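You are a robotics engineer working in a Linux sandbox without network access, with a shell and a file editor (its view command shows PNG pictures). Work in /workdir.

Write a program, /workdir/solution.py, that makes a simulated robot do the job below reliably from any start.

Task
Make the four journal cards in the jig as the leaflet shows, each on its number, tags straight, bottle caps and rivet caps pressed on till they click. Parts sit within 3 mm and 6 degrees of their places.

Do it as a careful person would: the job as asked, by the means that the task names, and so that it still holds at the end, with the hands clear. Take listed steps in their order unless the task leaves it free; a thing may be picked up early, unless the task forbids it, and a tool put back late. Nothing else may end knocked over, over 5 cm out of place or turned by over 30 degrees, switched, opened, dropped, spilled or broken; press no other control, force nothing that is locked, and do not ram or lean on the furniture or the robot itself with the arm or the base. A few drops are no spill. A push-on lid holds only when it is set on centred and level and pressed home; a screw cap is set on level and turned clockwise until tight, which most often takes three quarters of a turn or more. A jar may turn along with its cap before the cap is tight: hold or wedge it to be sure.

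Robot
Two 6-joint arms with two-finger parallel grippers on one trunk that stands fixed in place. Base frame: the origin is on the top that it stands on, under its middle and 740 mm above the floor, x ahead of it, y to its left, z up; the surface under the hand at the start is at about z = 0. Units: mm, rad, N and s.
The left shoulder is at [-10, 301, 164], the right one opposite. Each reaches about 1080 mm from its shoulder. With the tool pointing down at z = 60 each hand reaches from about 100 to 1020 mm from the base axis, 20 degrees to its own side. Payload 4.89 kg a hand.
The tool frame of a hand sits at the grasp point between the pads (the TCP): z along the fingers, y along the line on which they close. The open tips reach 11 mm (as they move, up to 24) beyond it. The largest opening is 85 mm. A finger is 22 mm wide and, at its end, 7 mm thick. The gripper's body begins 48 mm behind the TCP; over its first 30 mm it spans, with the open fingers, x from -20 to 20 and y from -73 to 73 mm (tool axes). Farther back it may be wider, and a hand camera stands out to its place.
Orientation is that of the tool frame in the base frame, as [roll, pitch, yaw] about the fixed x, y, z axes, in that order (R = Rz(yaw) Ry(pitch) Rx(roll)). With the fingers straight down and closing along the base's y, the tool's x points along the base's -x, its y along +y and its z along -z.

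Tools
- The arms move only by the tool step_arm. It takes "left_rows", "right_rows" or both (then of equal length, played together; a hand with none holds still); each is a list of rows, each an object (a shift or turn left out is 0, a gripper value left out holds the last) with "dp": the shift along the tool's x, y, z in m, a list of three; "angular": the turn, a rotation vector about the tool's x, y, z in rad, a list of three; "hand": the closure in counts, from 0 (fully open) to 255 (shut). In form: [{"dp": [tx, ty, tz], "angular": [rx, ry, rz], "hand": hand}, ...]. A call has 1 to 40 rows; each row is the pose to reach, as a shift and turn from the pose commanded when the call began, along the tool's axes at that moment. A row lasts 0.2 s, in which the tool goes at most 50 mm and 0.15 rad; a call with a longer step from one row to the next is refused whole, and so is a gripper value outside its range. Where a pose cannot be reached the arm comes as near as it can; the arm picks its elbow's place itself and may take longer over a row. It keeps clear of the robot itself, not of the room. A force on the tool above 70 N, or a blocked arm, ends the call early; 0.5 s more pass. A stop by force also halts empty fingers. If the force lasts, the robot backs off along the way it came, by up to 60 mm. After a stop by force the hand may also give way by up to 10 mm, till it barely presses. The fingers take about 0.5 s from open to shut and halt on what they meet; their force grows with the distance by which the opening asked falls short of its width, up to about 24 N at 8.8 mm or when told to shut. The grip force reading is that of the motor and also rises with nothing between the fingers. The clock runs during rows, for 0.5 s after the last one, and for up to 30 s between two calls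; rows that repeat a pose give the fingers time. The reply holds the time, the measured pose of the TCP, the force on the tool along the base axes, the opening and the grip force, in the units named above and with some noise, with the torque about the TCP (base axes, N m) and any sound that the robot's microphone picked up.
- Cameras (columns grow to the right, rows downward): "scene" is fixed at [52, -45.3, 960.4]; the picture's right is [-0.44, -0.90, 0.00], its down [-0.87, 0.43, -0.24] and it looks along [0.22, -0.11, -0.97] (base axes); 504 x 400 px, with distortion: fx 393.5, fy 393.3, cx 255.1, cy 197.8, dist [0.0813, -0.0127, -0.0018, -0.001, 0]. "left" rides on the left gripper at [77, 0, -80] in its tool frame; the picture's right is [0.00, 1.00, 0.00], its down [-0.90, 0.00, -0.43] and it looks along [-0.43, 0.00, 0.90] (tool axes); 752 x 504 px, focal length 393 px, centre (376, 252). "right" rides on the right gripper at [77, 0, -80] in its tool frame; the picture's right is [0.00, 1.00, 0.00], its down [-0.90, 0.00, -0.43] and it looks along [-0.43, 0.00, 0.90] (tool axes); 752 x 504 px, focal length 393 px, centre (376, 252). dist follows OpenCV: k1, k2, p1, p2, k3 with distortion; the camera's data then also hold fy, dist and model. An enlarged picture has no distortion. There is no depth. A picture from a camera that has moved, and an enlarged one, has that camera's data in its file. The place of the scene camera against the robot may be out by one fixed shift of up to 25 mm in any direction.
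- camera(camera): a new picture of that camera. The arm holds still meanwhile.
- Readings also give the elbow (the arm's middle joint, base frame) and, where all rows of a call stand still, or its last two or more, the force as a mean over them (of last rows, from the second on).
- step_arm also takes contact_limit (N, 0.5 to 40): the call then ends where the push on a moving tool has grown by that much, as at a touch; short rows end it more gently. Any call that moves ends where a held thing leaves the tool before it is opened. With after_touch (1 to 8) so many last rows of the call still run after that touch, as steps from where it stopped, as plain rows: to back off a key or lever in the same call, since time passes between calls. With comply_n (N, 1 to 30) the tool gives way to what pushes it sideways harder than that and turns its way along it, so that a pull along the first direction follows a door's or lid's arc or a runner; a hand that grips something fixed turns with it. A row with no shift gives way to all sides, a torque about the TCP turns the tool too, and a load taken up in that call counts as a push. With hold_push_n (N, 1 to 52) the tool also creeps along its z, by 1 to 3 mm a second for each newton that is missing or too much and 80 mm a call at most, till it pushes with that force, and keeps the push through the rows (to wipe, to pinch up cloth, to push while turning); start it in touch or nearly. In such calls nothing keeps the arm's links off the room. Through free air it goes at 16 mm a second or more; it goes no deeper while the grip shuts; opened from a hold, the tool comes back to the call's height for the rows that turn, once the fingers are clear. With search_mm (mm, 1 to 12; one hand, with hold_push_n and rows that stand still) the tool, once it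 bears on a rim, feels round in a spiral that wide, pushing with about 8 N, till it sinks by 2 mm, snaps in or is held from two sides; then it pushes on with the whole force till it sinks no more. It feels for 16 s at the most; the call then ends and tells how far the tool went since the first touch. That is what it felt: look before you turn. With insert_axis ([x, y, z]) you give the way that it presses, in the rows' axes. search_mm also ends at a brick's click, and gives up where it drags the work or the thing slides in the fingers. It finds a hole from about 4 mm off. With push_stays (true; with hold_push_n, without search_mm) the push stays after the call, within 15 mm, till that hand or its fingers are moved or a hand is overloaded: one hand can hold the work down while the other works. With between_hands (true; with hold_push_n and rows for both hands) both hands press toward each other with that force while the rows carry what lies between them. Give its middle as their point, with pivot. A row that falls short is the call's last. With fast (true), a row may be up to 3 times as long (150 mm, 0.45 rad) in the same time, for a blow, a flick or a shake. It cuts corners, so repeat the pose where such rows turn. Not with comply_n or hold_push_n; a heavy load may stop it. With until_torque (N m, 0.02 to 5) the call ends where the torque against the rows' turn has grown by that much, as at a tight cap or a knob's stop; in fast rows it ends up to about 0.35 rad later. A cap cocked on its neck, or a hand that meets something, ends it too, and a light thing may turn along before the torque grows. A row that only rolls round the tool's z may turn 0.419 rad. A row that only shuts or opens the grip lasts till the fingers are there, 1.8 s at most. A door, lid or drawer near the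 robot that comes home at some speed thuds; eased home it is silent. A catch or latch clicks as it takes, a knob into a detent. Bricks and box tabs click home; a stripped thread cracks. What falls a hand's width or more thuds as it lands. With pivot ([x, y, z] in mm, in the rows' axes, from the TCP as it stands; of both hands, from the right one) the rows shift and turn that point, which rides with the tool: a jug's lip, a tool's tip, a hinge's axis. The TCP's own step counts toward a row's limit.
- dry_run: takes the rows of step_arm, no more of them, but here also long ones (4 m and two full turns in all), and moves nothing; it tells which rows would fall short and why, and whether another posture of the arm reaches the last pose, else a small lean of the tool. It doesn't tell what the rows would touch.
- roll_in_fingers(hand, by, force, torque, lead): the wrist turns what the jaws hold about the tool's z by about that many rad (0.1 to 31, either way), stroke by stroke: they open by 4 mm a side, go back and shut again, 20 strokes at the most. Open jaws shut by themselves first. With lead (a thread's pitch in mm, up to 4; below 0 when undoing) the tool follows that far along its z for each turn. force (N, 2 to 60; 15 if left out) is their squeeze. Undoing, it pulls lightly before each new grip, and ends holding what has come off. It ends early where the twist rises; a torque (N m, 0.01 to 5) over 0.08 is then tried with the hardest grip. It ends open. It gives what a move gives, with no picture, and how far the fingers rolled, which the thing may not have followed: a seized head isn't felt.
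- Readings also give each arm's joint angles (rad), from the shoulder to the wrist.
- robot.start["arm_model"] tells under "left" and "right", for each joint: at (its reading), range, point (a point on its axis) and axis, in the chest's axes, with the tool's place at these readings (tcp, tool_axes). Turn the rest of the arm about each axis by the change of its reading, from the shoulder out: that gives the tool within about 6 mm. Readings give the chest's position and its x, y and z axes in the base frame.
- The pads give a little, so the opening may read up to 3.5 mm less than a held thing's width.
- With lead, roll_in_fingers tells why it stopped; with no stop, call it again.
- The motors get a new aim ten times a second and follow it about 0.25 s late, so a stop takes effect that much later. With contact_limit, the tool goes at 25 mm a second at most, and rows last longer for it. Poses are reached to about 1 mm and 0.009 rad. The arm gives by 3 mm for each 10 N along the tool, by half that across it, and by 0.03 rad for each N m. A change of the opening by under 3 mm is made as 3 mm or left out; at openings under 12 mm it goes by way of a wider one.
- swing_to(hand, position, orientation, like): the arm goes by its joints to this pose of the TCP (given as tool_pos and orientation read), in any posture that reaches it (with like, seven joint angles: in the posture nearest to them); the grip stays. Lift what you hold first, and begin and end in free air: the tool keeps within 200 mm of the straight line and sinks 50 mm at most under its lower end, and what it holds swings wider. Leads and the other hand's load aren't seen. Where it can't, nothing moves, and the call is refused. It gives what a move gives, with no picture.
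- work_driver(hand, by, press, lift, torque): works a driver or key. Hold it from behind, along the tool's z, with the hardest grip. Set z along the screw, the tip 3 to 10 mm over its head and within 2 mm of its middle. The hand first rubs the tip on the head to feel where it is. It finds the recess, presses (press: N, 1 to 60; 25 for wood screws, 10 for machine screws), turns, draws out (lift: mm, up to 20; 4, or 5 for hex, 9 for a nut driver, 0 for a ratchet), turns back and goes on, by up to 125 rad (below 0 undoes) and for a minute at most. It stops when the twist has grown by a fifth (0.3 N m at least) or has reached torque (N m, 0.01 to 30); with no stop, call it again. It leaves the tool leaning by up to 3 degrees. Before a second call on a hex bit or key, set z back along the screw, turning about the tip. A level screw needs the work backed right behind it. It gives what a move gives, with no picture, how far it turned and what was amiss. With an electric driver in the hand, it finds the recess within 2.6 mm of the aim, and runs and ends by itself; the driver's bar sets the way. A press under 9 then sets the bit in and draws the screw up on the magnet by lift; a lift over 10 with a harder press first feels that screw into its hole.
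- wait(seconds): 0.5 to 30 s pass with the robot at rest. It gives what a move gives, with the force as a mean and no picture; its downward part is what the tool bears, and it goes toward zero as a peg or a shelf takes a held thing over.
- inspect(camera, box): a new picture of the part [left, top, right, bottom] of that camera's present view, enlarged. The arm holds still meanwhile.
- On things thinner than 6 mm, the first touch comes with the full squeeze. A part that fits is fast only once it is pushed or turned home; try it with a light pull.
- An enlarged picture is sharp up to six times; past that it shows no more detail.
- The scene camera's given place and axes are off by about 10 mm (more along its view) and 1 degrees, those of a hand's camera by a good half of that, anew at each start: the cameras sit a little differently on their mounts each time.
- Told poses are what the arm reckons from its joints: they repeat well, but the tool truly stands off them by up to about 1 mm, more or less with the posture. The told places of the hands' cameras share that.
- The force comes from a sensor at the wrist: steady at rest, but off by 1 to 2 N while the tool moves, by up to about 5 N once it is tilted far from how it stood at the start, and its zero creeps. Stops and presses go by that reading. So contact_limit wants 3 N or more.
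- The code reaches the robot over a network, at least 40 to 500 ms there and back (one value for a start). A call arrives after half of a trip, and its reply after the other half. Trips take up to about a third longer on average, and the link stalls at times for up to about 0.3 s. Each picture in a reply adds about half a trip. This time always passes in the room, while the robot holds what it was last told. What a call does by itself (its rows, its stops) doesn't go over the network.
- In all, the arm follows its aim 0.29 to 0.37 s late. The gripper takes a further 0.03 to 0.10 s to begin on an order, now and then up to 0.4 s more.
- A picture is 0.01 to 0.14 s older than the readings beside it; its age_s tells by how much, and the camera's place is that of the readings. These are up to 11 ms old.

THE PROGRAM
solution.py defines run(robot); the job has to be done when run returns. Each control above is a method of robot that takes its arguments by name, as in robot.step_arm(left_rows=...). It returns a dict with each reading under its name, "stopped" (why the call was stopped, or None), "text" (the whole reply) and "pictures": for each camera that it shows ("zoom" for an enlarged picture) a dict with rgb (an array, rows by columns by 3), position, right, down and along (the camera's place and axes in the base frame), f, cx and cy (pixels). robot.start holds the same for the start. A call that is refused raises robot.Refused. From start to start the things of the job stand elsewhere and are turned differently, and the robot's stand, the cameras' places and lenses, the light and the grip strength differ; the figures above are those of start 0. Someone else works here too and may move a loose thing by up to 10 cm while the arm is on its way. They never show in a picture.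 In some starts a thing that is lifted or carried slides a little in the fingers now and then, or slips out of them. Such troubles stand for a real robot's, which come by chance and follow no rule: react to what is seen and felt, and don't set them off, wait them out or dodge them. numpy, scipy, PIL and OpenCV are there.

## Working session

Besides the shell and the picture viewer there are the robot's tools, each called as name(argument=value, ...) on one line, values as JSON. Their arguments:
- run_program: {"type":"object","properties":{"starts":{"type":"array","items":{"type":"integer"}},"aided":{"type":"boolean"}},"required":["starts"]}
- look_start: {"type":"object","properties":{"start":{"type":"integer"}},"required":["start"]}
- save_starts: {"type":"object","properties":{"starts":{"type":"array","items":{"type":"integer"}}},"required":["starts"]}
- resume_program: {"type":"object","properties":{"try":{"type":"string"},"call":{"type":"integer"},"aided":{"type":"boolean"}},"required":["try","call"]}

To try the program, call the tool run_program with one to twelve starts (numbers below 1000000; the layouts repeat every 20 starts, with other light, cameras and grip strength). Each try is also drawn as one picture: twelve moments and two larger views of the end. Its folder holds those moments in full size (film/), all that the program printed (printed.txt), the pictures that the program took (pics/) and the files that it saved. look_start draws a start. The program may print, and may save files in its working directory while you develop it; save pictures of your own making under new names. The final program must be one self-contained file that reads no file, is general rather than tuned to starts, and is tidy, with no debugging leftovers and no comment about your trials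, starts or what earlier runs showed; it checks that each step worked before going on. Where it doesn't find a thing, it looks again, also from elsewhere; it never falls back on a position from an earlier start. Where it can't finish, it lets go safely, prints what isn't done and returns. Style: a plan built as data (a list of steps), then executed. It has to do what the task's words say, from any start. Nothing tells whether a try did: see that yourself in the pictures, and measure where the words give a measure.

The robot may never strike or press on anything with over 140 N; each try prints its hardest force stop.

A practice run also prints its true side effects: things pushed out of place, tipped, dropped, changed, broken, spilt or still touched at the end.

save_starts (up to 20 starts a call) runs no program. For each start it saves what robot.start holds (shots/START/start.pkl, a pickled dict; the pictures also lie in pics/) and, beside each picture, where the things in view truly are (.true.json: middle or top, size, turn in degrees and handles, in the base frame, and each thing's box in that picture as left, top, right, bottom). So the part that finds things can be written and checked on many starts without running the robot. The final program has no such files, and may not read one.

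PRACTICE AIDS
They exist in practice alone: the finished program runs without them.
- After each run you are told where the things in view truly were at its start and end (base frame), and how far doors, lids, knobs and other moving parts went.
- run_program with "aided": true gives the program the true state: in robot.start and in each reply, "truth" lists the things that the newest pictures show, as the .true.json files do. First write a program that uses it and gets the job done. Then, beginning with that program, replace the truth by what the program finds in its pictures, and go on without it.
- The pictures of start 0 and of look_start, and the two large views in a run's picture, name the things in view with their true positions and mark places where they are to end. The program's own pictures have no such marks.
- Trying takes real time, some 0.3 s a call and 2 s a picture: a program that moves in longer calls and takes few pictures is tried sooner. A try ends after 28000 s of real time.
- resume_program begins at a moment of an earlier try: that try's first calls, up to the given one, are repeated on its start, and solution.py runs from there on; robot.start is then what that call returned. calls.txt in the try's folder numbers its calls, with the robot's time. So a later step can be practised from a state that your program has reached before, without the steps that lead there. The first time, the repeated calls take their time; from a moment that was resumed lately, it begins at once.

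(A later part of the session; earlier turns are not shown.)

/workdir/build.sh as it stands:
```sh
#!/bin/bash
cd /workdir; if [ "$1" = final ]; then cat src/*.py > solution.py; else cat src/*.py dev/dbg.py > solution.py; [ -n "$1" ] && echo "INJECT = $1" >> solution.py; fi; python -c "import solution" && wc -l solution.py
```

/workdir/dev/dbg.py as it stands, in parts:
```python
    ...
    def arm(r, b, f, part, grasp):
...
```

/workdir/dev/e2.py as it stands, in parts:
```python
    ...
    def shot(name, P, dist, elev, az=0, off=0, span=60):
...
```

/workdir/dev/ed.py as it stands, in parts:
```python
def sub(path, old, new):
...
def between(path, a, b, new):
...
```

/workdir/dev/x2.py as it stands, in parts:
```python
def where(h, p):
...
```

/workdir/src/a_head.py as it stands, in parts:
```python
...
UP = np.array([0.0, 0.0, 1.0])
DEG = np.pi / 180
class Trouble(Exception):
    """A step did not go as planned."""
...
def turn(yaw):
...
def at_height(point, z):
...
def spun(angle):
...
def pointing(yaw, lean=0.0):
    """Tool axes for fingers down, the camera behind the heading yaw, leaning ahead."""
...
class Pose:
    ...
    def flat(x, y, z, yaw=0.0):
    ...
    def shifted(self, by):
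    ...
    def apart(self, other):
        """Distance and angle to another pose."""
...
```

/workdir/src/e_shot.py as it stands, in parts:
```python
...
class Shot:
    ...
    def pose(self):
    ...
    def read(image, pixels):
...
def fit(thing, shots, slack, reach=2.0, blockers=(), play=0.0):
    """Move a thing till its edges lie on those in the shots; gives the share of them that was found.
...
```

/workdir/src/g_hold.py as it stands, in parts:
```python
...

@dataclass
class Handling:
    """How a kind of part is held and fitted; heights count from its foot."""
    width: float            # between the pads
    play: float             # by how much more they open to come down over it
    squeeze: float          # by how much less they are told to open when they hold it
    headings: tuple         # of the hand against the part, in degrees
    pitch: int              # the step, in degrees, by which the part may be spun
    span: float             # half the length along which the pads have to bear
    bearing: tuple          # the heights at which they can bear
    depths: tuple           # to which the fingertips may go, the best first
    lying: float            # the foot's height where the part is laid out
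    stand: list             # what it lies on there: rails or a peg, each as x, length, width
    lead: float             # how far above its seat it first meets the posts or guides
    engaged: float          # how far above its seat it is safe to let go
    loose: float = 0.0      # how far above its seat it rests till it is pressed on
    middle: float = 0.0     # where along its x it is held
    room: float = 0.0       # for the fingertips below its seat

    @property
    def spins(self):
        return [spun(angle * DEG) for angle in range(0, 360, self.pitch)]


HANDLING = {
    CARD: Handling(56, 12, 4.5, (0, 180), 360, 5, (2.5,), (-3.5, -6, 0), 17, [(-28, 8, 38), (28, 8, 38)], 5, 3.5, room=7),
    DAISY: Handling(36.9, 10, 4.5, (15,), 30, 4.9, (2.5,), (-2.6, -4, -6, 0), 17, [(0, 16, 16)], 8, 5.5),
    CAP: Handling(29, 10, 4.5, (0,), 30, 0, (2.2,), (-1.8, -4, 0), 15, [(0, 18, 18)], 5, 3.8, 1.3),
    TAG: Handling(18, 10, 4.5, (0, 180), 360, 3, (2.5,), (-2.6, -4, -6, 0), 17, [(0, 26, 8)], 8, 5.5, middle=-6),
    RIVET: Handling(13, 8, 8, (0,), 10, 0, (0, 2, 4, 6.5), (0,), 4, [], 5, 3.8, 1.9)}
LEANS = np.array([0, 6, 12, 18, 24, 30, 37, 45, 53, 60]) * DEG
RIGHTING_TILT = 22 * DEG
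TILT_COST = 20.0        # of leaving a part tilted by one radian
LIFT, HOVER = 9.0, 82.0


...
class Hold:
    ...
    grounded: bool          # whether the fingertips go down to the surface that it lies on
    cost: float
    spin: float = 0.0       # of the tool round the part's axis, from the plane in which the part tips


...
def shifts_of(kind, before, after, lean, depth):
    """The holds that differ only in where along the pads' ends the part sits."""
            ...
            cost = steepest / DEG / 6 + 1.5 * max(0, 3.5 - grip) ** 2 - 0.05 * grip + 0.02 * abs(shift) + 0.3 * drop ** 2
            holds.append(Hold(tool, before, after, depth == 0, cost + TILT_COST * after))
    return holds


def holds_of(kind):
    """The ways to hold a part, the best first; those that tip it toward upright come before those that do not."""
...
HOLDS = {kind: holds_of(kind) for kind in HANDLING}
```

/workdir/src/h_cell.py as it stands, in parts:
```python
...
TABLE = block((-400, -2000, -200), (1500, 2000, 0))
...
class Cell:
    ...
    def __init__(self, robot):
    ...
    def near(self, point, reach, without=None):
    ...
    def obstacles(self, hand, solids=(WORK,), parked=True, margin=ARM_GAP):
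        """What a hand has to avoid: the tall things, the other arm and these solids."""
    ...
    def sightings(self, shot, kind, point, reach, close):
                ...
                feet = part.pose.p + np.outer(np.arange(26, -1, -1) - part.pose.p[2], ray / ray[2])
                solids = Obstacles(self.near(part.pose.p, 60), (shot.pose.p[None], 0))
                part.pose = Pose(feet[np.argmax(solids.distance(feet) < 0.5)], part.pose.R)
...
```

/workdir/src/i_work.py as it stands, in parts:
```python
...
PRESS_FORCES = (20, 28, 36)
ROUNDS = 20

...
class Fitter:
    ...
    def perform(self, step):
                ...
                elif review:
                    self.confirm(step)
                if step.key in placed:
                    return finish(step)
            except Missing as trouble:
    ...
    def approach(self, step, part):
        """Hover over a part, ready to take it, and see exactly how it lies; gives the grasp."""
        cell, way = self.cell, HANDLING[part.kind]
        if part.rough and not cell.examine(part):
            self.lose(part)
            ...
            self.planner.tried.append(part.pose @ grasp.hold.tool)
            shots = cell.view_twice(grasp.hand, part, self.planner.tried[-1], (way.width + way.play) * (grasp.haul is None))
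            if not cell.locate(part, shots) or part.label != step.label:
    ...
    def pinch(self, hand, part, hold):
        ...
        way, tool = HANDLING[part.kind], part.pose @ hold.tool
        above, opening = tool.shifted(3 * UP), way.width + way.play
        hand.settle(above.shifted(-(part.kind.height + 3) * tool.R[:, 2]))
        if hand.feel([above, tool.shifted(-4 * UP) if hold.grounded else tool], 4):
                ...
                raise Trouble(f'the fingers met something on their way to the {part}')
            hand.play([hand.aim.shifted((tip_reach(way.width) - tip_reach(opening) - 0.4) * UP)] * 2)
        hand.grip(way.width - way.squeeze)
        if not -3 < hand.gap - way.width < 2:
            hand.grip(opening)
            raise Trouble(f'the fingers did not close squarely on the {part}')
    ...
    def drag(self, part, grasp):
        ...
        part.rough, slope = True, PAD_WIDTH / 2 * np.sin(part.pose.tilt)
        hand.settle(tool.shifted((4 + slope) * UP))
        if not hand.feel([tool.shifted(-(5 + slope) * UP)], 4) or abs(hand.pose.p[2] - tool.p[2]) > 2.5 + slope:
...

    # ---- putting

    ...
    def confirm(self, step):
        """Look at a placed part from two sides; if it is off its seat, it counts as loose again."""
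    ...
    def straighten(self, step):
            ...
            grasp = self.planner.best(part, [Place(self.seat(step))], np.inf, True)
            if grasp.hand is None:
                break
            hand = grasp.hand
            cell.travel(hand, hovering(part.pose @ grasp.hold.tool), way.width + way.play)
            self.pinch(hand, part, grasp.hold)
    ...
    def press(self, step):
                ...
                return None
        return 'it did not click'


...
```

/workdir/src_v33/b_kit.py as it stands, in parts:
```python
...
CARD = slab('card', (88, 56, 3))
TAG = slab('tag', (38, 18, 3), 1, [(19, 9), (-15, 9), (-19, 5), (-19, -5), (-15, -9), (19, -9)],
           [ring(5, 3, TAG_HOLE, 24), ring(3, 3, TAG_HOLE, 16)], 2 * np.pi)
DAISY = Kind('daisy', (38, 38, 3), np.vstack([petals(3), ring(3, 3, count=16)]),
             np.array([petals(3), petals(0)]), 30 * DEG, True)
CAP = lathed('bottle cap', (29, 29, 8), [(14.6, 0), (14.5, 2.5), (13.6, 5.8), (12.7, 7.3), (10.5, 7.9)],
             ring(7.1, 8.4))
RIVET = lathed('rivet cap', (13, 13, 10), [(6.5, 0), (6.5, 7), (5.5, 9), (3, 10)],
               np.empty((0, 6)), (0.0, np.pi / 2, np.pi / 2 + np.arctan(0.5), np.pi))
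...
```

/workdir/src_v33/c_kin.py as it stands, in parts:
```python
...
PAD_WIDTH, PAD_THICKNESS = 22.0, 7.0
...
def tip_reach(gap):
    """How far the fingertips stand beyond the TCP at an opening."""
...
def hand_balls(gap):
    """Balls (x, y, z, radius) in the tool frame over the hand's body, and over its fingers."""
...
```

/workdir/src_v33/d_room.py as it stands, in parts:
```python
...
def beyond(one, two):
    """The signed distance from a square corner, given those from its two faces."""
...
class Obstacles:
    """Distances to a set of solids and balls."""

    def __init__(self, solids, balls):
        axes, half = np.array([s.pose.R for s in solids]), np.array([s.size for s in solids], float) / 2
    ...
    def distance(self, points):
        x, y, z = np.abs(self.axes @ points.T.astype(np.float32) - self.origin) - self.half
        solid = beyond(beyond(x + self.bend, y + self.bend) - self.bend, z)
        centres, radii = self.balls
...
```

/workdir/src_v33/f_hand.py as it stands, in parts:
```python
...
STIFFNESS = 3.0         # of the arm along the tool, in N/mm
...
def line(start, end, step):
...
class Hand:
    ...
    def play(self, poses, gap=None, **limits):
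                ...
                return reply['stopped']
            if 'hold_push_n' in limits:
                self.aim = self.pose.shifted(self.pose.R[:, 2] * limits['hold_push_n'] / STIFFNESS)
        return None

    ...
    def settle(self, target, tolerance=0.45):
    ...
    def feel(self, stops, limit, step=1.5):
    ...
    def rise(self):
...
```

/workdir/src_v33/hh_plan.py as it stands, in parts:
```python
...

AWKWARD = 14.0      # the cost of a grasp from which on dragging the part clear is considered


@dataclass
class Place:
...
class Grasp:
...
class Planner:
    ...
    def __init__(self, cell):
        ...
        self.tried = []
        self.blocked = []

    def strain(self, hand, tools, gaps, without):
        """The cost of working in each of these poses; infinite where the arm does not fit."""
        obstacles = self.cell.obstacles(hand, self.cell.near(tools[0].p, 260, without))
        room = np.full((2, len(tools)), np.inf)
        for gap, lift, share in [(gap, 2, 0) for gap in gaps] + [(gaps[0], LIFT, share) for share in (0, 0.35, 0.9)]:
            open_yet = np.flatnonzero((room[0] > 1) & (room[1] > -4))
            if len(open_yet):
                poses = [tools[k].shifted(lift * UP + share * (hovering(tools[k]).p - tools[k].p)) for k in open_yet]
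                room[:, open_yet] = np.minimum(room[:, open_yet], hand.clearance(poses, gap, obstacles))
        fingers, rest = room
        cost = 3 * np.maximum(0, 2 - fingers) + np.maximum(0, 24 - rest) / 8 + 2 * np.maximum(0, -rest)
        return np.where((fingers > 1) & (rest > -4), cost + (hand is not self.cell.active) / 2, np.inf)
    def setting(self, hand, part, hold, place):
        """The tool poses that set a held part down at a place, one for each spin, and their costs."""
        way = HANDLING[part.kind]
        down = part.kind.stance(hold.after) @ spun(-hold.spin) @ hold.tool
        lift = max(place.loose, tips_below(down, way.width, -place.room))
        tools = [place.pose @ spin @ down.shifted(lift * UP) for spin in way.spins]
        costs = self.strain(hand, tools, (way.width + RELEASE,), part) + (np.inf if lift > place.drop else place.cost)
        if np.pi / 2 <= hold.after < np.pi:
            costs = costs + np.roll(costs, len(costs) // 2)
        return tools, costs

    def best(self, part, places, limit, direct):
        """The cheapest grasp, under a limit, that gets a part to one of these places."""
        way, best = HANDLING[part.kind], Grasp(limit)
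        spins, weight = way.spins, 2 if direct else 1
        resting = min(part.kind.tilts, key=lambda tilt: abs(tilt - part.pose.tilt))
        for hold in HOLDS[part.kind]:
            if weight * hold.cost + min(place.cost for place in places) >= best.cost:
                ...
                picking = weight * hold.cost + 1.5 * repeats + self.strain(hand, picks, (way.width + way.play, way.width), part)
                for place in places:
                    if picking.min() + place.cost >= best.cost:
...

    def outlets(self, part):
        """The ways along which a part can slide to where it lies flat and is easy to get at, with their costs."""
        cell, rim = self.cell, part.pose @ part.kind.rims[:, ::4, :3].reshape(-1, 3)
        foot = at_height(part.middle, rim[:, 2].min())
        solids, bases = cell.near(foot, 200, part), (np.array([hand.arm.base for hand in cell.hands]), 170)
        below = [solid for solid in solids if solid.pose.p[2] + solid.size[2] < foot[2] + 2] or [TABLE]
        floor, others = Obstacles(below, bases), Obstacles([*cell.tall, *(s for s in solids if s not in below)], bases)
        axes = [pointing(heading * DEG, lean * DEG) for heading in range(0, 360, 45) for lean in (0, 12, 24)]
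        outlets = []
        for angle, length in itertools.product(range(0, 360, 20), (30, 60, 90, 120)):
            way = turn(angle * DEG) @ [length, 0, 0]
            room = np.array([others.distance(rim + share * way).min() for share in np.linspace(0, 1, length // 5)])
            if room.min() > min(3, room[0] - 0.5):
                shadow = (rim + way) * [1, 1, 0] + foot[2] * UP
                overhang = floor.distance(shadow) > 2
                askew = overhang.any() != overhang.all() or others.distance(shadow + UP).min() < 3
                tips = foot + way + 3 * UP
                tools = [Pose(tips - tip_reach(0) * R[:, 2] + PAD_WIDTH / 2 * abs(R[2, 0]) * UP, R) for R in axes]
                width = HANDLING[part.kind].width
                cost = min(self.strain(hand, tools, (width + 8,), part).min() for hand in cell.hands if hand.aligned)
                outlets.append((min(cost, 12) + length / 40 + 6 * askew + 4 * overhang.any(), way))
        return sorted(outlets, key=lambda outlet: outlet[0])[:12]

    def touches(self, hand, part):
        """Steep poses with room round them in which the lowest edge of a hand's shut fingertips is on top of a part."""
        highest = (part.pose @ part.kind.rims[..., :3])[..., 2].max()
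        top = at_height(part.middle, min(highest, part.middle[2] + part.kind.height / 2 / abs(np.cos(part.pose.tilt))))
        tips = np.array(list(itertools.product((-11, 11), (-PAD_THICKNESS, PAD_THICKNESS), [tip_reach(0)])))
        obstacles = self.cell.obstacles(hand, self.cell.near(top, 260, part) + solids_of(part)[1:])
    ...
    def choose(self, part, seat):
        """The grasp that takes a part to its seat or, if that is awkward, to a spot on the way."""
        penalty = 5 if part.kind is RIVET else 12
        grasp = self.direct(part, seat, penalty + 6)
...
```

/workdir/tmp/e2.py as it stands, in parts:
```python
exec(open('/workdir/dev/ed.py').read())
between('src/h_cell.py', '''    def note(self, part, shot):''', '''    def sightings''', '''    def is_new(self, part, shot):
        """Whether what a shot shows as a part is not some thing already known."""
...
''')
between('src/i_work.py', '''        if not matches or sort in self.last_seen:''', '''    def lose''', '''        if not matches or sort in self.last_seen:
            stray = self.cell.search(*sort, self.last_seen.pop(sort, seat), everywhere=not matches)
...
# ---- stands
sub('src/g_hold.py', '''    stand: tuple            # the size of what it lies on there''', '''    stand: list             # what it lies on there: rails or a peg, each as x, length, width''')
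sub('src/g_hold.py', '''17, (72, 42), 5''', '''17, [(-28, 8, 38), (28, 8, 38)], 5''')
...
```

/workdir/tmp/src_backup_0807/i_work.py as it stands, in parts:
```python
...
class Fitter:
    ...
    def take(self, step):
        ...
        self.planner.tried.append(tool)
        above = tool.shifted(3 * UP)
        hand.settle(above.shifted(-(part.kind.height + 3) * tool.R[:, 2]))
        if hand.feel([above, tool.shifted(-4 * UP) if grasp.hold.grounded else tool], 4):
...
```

```bash
kill -- -$(cat /tmp/bash_jobs.1000/710aa3c704ac/pid) 2>/dev/null; cd /workdir && cat > tmp/e3.py <<'EOF'
exec(open('/workdir/dev/ed.py').read())
# ---- obstacles without balls
sub('src/d_room.py', 'def __init__(self, solids, balls):', 'def __init__(self, solids, balls=None):')
between('src/d_room.py', '''        solid = beyond(beyond''', None, '''        solid = beyond(beyond(x + self.bend, y + self.bend) - self.bend, z).min(axis=0)
        return np.minimum(solid, (cdist(points, self.balls[0]) - self.balls[1]).min(axis=1)) if self.balls else solid

''')
sub('src/h_cell.py', ", (shot.pose.p[None], 0))", ")")
# ---- handling
between('src/g_hold.py', '@dataclass\nclass Handling', 'LEANS =', '''@dataclass
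class Handling:
    """How a kind of part is held and fitted; heights count from its foot."""
    width: float            # between the pads
    plays: tuple            # by how much more they open to come down over it, the best first
    squeeze: float          # by how much less they are told to open when they hold it
    headings: tuple         # of the hand against the part, in degrees
    pitch: int              # the step, in degrees, by which the part may be spun
    span: float             # half the length along which the pads have to bear
    bearing: tuple          # the heights at which they can bear
    depths: tuple           # to which the fingertips may go, the best first
    lying: float            # the foot's height where the part is laid out
    stand: list             # what it lies on there: rails or a peg, each as x, length and width
    lead: float             # how far above its seat it first meets the posts or guides
    engaged: float          # how far above its seat it is safe to let go
    loose: float = 0.0      # how far above its seat it rests till it is pressed on
    places: tuple = (0,)    # where along its x it may be held, the best first
    room: float = 0.0       # for the fingertips below its seat
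    detour: float = 12.0    # the cost of laying it down on the way
    awkward: float = 30.0   # the cost of a grasp from which on dragging it clear is considered

    @property
    def spins(self):
        return [spun(angle * DEG) for angle in range(0, 360, self.pitch)]


HANDLING = {
    CARD: Handling(56, (12, 6), 4.5, (0, 180), 360, 5, (2.5,), (-3.5, 0, -6, 1), 17, [(-28, 8, 38), (28, 8, 38)],
                   5, 3.5, places=(0, -15, 15, -31, 31), room=7),
    DAISY: Handling(36.9, (10, 5), 4.5, (15,), 30, 4.9, (2.5,), (-2.6, -4, 0, -6, 1), 17, [(0, 16, 16)], 8, 5.5),
    CAP: Handling(29, (10, 5), 4.5, (0,), 30, 0, (2.2,), (-1.8, -4, 0, 1), 15, [(0, 18, 18)], 5, 3.8, 1.3),
    TAG: Handling(18, (10, 5), 4.5, (0, 180), 360, 3, (2.5,), (-2.6, -4, 0, -6, 1), 17, [(0, 26, 8)],
                  8, 5.5, places=(-6, 3, 13, -12)),
    RIVET: Handling(13, (8,), 8, (0,), 10, 0, (0, 2, 4, 6.5), (0,), 4, [], 5, 3.8, 1.9, detour=5, awkward=14)}
''')
sub('src/g_hold.py', '''    cost: float
    spin: float = 0.0''', '''    cost: float
    opening: float = 0.0    # of the fingers as they come down
    spin: float = 0.0''')
sub('src/g_hold.py', 'after, depth == 0, cost', 'after, depth >= 0, cost')
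between('src/g_hold.py', 'def holds_of(kind):', 'HOLDS =', '''def variants(way, hold):
    """A hold from all sides, at all places along the part, and with the fingers more or less open."""
    for heading, mirror, place, play in itertools.product(way.headings, (0, np.pi), way.places, way.plays):
        cost = hold.cost + np.sqrt(abs(place - way.places[0]) / 4) + 2 * (play < way.plays[0])
        tool = Pose.flat(place, 0, 0, heading * DEG) @ hold.tool @ spun(mirror)
        yield replace(hold, tool=tool, opening=way.width + play, cost=cost)


def holds_of(kind):
    """The ways to hold a part, the best first; those that tip it toward upright come before those that do not."""
    way, holds = HANDLING[kind], []
    for before, lean, (rank, depth) in itertools.product(kind.tilts, LEANS, enumerate(way.depths)):
        for after in {before, min(before, np.pi / 2), min(before, RIGHTING_TILT)}:
            shifts = shifts_of(kind, before, after, lean, depth)
            if shifts:
                best = min(range(len(shifts)), key=lambda k: shifts[k].cost)
                for hold in shifts[best::-2] if kind is RIVET and not before else [shifts[best]]:
                    holds += variants(way, replace(hold, cost=hold.cost + 1.2 * rank))
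    return sorted(holds, key=lambda hold: hold.cost)


''')
# ---- planner
sub('src/hh_plan.py', '''AWKWARD = 14.0      # the cost of a grasp from which on dragging the part clear is considered


''', '')
sub('src/hh_plan.py', '''        self.blocked = []
''', '''        self.blocked = []
        self.hauls = []

    @staticmethod
    def fingering(part, hold, tools, obstacles):
        """The cost of closing the fingers on a part in each of these poses; infinite where they do not fit."""
        balls = np.vstack([hand_balls(gap)[1] for gap in (hold.opening, HANDLING[part.kind].width)])
        distances = obstacles.distance(np.vstack([tool @ balls[:, :3] for tool in tools]))
        room = (distances.reshape(len(tools), -1) - balls[:, 3]).min(axis=1)
        if hold.grounded:
            return np.where(room > -1, 6 * (room > 2.5), np.inf)
        return np.where(room > 0.5, 3 * np.maximum(0, 1.8 - room), np.inf)
''')
between('src/hh_plan.py', '''        for hold in HOLDS[part.kind]:''', '''                for place in places:''', '''        obstacles = Obstacles(self.cell.near(part.pose.p, 110, part))
        for hold in HOLDS[part.kind]:
            if weight * hold.cost + min(place.cost for place in places) >= best.cost:
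                break
            if hold.before != resting or direct and resting:
                continue
            picks = [part.pose @ spin @ hold.tool for spin in spins]
            closing = weight * hold.cost + self.fingering(part, hold, picks, obstacles)
            if closing.min() >= best.cost:
                continue
            closing += [1.5 * sum(np.dot(tool.apart(other), [1, 30]) < 12 for other in self.tried) for tool in picks]
            for hand in (hand for hand in self.cell.hands if hand.aligned):
                picking = closing + self.strain(hand, picks, (hold.opening, way.width), part)
''')
between('src/hh_plan.py', '''    def outlets(self, part):''', '''    def touches''', '''    def outlets(self, part):
        """The ways along which a part can slide to where it lies flat and is easy to get at, with their costs."""
        cell, rim = self.cell, part.pose @ part.kind.rims[[0, -1], ::2, :3].reshape(-1, 3)
        foot = at_height(part.middle, rim[:, 2].min())
        solids, bases = cell.near(foot, 200, part), (np.array([hand.arm.base for hand in cell.hands]), 170)
        below = [solid for solid in solids if solid.pose.p[2] + solid.size[2] < foot[2] + 2] or [TABLE]
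        floor, others = Obstacles(below), Obstacles([*cell.tall, *(s for s in solids if s not in below)], bases)
        headings = np.arange(8) * np.pi / 4 if part.kind.round else part.pose.yaw + np.array([0, np.pi])
        axes = [pointing(heading, lean * DEG) for heading in headings for lean in (0, 12, 24)]
        needed, outlets = np.minimum(2, others.distance(rim) - 0.7), []
        for direction in (turn(angle * DEG)[:, 0] for angle in range(0, 360, 15)):
            repeats = sum(np.linalg.norm(start - foot) < 15 and way @ direction > 0.7 * np.linalg.norm(way)
                          for start, way in self.hauls)
            for length in (20, 40, 60, 80, 100, 120):
                if any((others.distance(rim + (length - back) * direction) < needed).any() for back in range(0, 20, 4)):
                    break
                way = length * direction
                shadow = (rim + way) * [1, 1, 0] + foot[2] * UP
                overhang = floor.distance(shadow) > 2
                askew = overhang.any() != overhang.all() or others.distance(shadow + UP).min() < 3
                tips = foot + way + 3 * UP
                tools = [Pose(tips - tip_reach(0) * R[:, 2] + PAD_WIDTH / 2 * abs(R[2, 0]) * UP, R) for R in axes]
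                gaps = HANDLING[part.kind].width + 8,
                cost = min(self.strain(hand, tools, gaps, part).min() for hand in cell.hands if hand.aligned)
                outlets.append((min(cost, 12) + length / 40 + 6 * askew + 4 * overhang.any() + 6 * repeats, way))
        return sorted(outlets, key=lambda outlet: outlet[0])[:12]

''')
between('src/hh_plan.py', '''        penalty = 5 if''', '''        if grasp.hand is None:
            part.rough''', '''        way = HANDLING[part.kind]
        grasp = self.direct(part, seat, way.detour + 6)
        if grasp.hand is None:
            spots = self.spots(part, seat)
            relay = self.best(part, spots, np.inf, False) if spots else Grasp(np.inf)
            awkwardness = relay.cost - TILT_COST * part.pose.tilt
            if awkwardness > way.awkward:
                haul = self.haul(part)
                relay = haul if haul.cost + way.awkward / 2 < awkwardness else relay
            grasp = self.direct(part, seat, relay.cost + way.detour) if relay.haul is None else relay
            grasp = grasp if grasp.hand else relay
''')
# ---- work
sub('src/i_work.py', '''        cell, way = self.cell, HANDLING[part.kind]
        if part.rough''', '''        cell = self.cell
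        if part.rough''')
sub('src/i_work.py', '(way.width + way.play) * (grasp.haul is None))', 'grasp.hold.opening)')
sub('src/i_work.py', '''        above, opening = tool.shifted(3 * UP), way.width + way.play
''', '''        above = tool.shifted(3 * UP)
''')
sub('src/i_work.py', 'tip_reach(opening)', 'tip_reach(hold.opening)')
sub('src/i_work.py', 'hand.grip(opening)', 'hand.grip(hold.opening)')
sub('src/i_work.py', 'grasp.hold.tool), way.width + way.play)', 'grasp.hold.tool), grasp.hold.opening)')
between('src/i_work.py', '''        hand.settle(tool.shifted((4 + slope)''', '''    # ---- putting''', '''        self.planner.hauls.append((part.middle, grasp.haul))
        hand.settle(tool.shifted((4 + slope) * UP))
        idle = hand.force[2]
        if not hand.feel([tool.shifted(-(5 + slope) * UP)], 4) or abs(hand.pose.p[2] - tool.p[2]) > 2.5 + slope:
            raise Trouble(f'the fingertips did not come down on the {part}')
        start, count = hand.pose.p, round(np.linalg.norm(grasp.haul) / 6)
        for _ in range(count):
            pressed = hand.aim.shifted(np.clip((hand.force[2] - idle - DRAG_PUSH) / STIFFNESS, -2.5, 2.5) * UP)
            ahead = pressed.shifted(grasp.haul / count)
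            if hand.play([pressed, pressed, *line(pressed, ahead, 4), ahead, ahead], contact_limit=12):
                break
        part.pose = part.pose.shifted(at_height(hand.pose.p - start, 0))
        hand.rise()

''')
sub('src/i_work.py', 'ROUNDS = 20', 'DRAG_PUSH = 4.5\nROUNDS = 20')
sub('src/f_hand.py', '''            if 'hold_push_n' in limits:
                self.aim = self.pose.shifted(self.pose.R[:, 2] * limits['hold_push_n'] / STIFFNESS)
''', '')
sub('src/i_work.py', '''        return 'it did not click'
''', '''        self.confirm(step)
        return 'it did not click'
''')
EOF
python tmp/e3.py; cat dev/t_plan.py; python - <<'EOF'
exec(open('/workdir/dev/off.py').read())
for k,v in HOLDS.items(): print(k.name, len(v), [round(h.cost,1) for h in v[:60:4]])
EOF
```

```text
exec(open('/workdir/dev/off.py').read())
if __name__ == '__main__':
    for k in map(int, sys.argv[1].split(',')) if len(sys.argv) > 1 else range(20):
        cell = loadcell(k); fixcell(cell, k); f = Fitter(cell); t0 = time.time()
        out = []
        for step in PLAN[:20]:
            part = f.find(step); seat = f.seat(step)
            for _ in range(5):
                t1 = time.time()
                try: g = f.planner.choose(part, seat)
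                except Trouble as e: out.append(f'   {step} {part.pose.p[:2].round()} FAIL {time.time()-t1:.1f}s'); break
                if g.cost > 8 or not g.goal or _: out.append(f"   {step} {part.pose.p[:2].round()} {show(g, part)} {time.time()-t1:.1f}s")
                if g.goal: break
                if g.haul is not None: part.pose = part.pose.shifted(g.haul); continue
                g.hand.load, g.hand.hold = part, g.hold
                tool = f.planner.landing(g.hand, seat); g.hand.load = None
                P = tool @ g.hold.tool.inverse(); lv = P @ part.kind.stance(g.hold.after).inverse()
                if g.hold.after == np.pi/2: lv = Pose.flat(*lv.p, np.arctan2(P.R[1,2], P.R[0,2]))
                else: lv = Pose.flat(*lv.p, lv.yaw)
                if part.kind is RIVET: lv.p[2] = 0
                part.pose = lv @ part.kind.stance(g.hold.after if g.hold.after > 1 else 0)
            cell.loose.remove(part); part.pose = seat; cell.placed[step.kind, step.number] = part
            if HANDLING[step.kind].loose:
                h, t = f.planner.presser(part, seat)
                if t.tilt < np.pi - 0.01: out.append(f'   {step} press lean {180-t.tilt/DEG:.0f}')
        print(k, round(time.time()-t0, 1), flush=True); print('\n'.join(out)) if out else None
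card 880 [np.float64(-0.2), np.float64(0.8), np.float64(1.7), np.float64(1.7), np.float64(1.8), np.float64(2.2), np.float64(2.3), np.float64(2.6), np.float64(2.6), np.float64(2.6), np.float64(2.8), np.float64(2.8), np.float64(2.8), np.float64(3.2), np.float64(3.6)]
daisy 116 [np.float64(-0.2), np.float64(1.0), np.float64(2.0), np.float64(3.0), np.float64(3.4), np.float64(3.9), np.float64(4.4), np.float64(5.4), np.float64(5.8), np.float64(6.1), np.float64(6.4), np.float64(7.9), np.float64(8.4), np.float64(9.6), np.float64(9.9)]
bottle cap 160 [np.float64(-0.2), np.float64(0.9), np.float64(1.9), np.float64(2.9), np.float64(3.0), np.float64(3.9), np.float64(4.4), np.float64(5.0), np.float64(5.8), np.float64(6.1), np.float64(6.8), np.float64(7.3), np.float64(7.5), np.float64(8.1), np.float64(9.1)]
tag 1120 [np.float64(-0.3), np.float64(0.8), np.float64(0.9), np.float64(1.0), np.float64(1.2), np.float64(1.7), np.float64(1.9), np.float64(2.0), np.float64(2.0), np.float64(2.2), np.float64(2.3), np.float64(2.4), np.float64(2.4), np.float64(2.8), np.float64(2.9)]
rivet cap 198 [np.float64(-0.3), np.float64(-0.2), np.float64(0.7), np.float64(0.9), np.float64(1.8), np.float64(2.0), np.float64(2.9), np.float64(3.4), np.float64(4.2), np.float64(5.0), np.float64(5.5), np.float64(6.2), np.float64(7.8), np.float64(8.3), np.float64(8.8)]
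```

```bash
cd /workdir && (timeout 500 python dev/t_plan.py 0,3,15,5 > tmp/p1.txt 2>&1 &) ; timeout 500 python dev/t_plan.py 2,4,14,19 > tmp/p2.txt 2>&1; sleep 5; cat tmp/p1.txt tmp/p2.txt | cut -c1-130
```

```text
0 5.8
3 16.4
   rivet cap on card 3 [ 113. -262.] 5.5 right lean 37 cam up yaw -120 grip 3.5 depth -0.0 RELAY 0>0 5.3s
   rivet cap on card 3 [470. 125.] -1.1 right lean 0 cam down yaw -140 grip 6.5 depth -0.0 direct 0.1s
   rivet cap on card 9 [ 183. -460.] 11.2 left lean 24 cam down yaw 10 grip 3.9 depth 0.0 direct 4.8s
15 31.8
   rivet cap on card 5 [ 535. -454.] 10.4 right lean 24 cam up yaw -90 grip 3.9 depth -0.0 direct 0.7s
   rivet cap on card 3 [ 156. -473.] 7.8 right lean 53 cam down yaw 116 grip -0.8 depth 15.0 HAUL [20.   34.64  0.  ] 8.1s
   rivet cap on card 3 [ 176. -439.] 7.2 left lean 24 cam down yaw 0 grip 3.1 depth 0.0 RELAY 0>0 5.1s
   rivet cap on card 3 [190. -25.] -0.9 right lean 0 cam down yaw -150 grip 6.5 depth -0.0 direct 0.1s
   rivet cap on card 9 [ 612. -435.] 6.6 left lean 45 cam up yaw -105 grip -1.1 depth 14.5 HAUL [-115.91   31.06    0.  ] 9.7s
   rivet cap on card 9 [ 496. -404.] 4.7 left lean 6 cam down yaw 120 grip 4.3 depth -0.0 direct 0.8s
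5 6.4
   tag on card 9 [428. -68.] 9.2 left lean 12 cam up yaw -96 grip 0.0 depth -2.6 direct 1.6s
2 42.4
   rivet cap on card 5 [ 164. -341.] 6.4 right lean 30 cam down yaw 20 grip 3.9 depth 0.0 RELAY 0>0 5.3s
   rivet cap on card 5 [190. -15.] -1.1 right lean 0 cam down yaw -130 grip 6.5 depth -0.0 direct 0.1s
   rivet cap on card 3 [ 431. -503.] 45.7 right lean 53 cam up yaw -80 grip 3.1 depth -10.0 RELAY 180>90 6.0s
   rivet cap on card 3 [ 465. -121.] 16.5 right lean 37 cam down yaw 100 grip 3.2 depth -6.5 RELAY 90>22 5.0s
   rivet cap on card 3 [190. -25.] -1.1 right lean 0 cam down yaw -120 grip 6.5 depth -0.0 direct 0.1s
   rivet cap on card 9 [ 591. -400.] 4.9 left lean 37 cam up yaw -90 grip -1.6 depth 13.5 HAUL [-80.   0.   0.] 10.5s
   rivet cap on card 9 [ 511. -400.] 5.2 left lean 12 cam down yaw 150 grip 4.1 depth -0.0 direct 1.0s
4 24.6
   bottle cap on card 9 [ 209. -412.] 8.1 left lean 12 cam down yaw -4 grip 0.0 depth -1.8 direct 0.3s
   rivet cap on card 3 [ 172. -490.] 13.6 left lean 47 cam down yaw -29 grip -1.9 depth 13.8 HAUL [ 77.27 -20.71   0.  ] 8.2s
   rivet cap on card 3 [ 249. -511.] 10.6 left lean 18 cam down yaw 80 grip 2.9 depth 0.0 direct 0.7s
   rivet cap on card 9 [ 527. -442.] 8.2 left lean 30 cam down yaw 170 grip 3.9 depth -0.0 RELAY 0>0 7.2s
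   rivet cap on card 9 [ 470. -226.] -0.5 right lean 0 cam down yaw -150 grip 6.5 depth -0.0 direct 0.5s
14 8.3
   card 9 [ 232. -260.] 11.0 left lean 12 cam down yaw 88 grip 0.0 depth -3.5 direct 1.7s
   tag on card 3 [ 390. -163.] 9.0 left lean 12 cam up yaw -92 grip 0.0 depth -2.6 direct 1.4s
19 28.3
   rivet cap on card 5 [ 511. -418.] 52.8 left lean 53 cam up yaw -10 grip 3.1 depth -10.0 RELAY 180>90 3.5s
   rivet cap on card 5 [ 470. -100.] 16.0 right lean 37 cam up yaw 100 grip 3.2 depth -6.5 RELAY 90>22 3.2s
   rivet cap on card 5 [170. -15.] -0.8 right lean 0 cam down yaw -80 grip 6.5 depth -0.0 direct 0.1s
   rivet cap on card 3 [ 479. -478.] 9.3 left lean 24 cam down yaw 110 grip 3.9 depth -0.0 direct 0.5s
   rivet cap on card 9 [ 599. -400.] 4.4 left lean 37 cam up yaw -79 grip -1.7 depth 13.3 HAUL [-80.   0.   0.] 10.3s
   rivet cap on card 9 [ 519. -400.] 5.3 left lean 12 cam down yaw 90 grip 4.1 depth -0.0 direct 1.0s
```

```bash
cd /workdir && ./build.sh "{'card': .15, 'daisy': .2, 'bottle cap': .2, 'tag': .25, 'rivet cap': .15}"
```

```text
2090 solution.py
```

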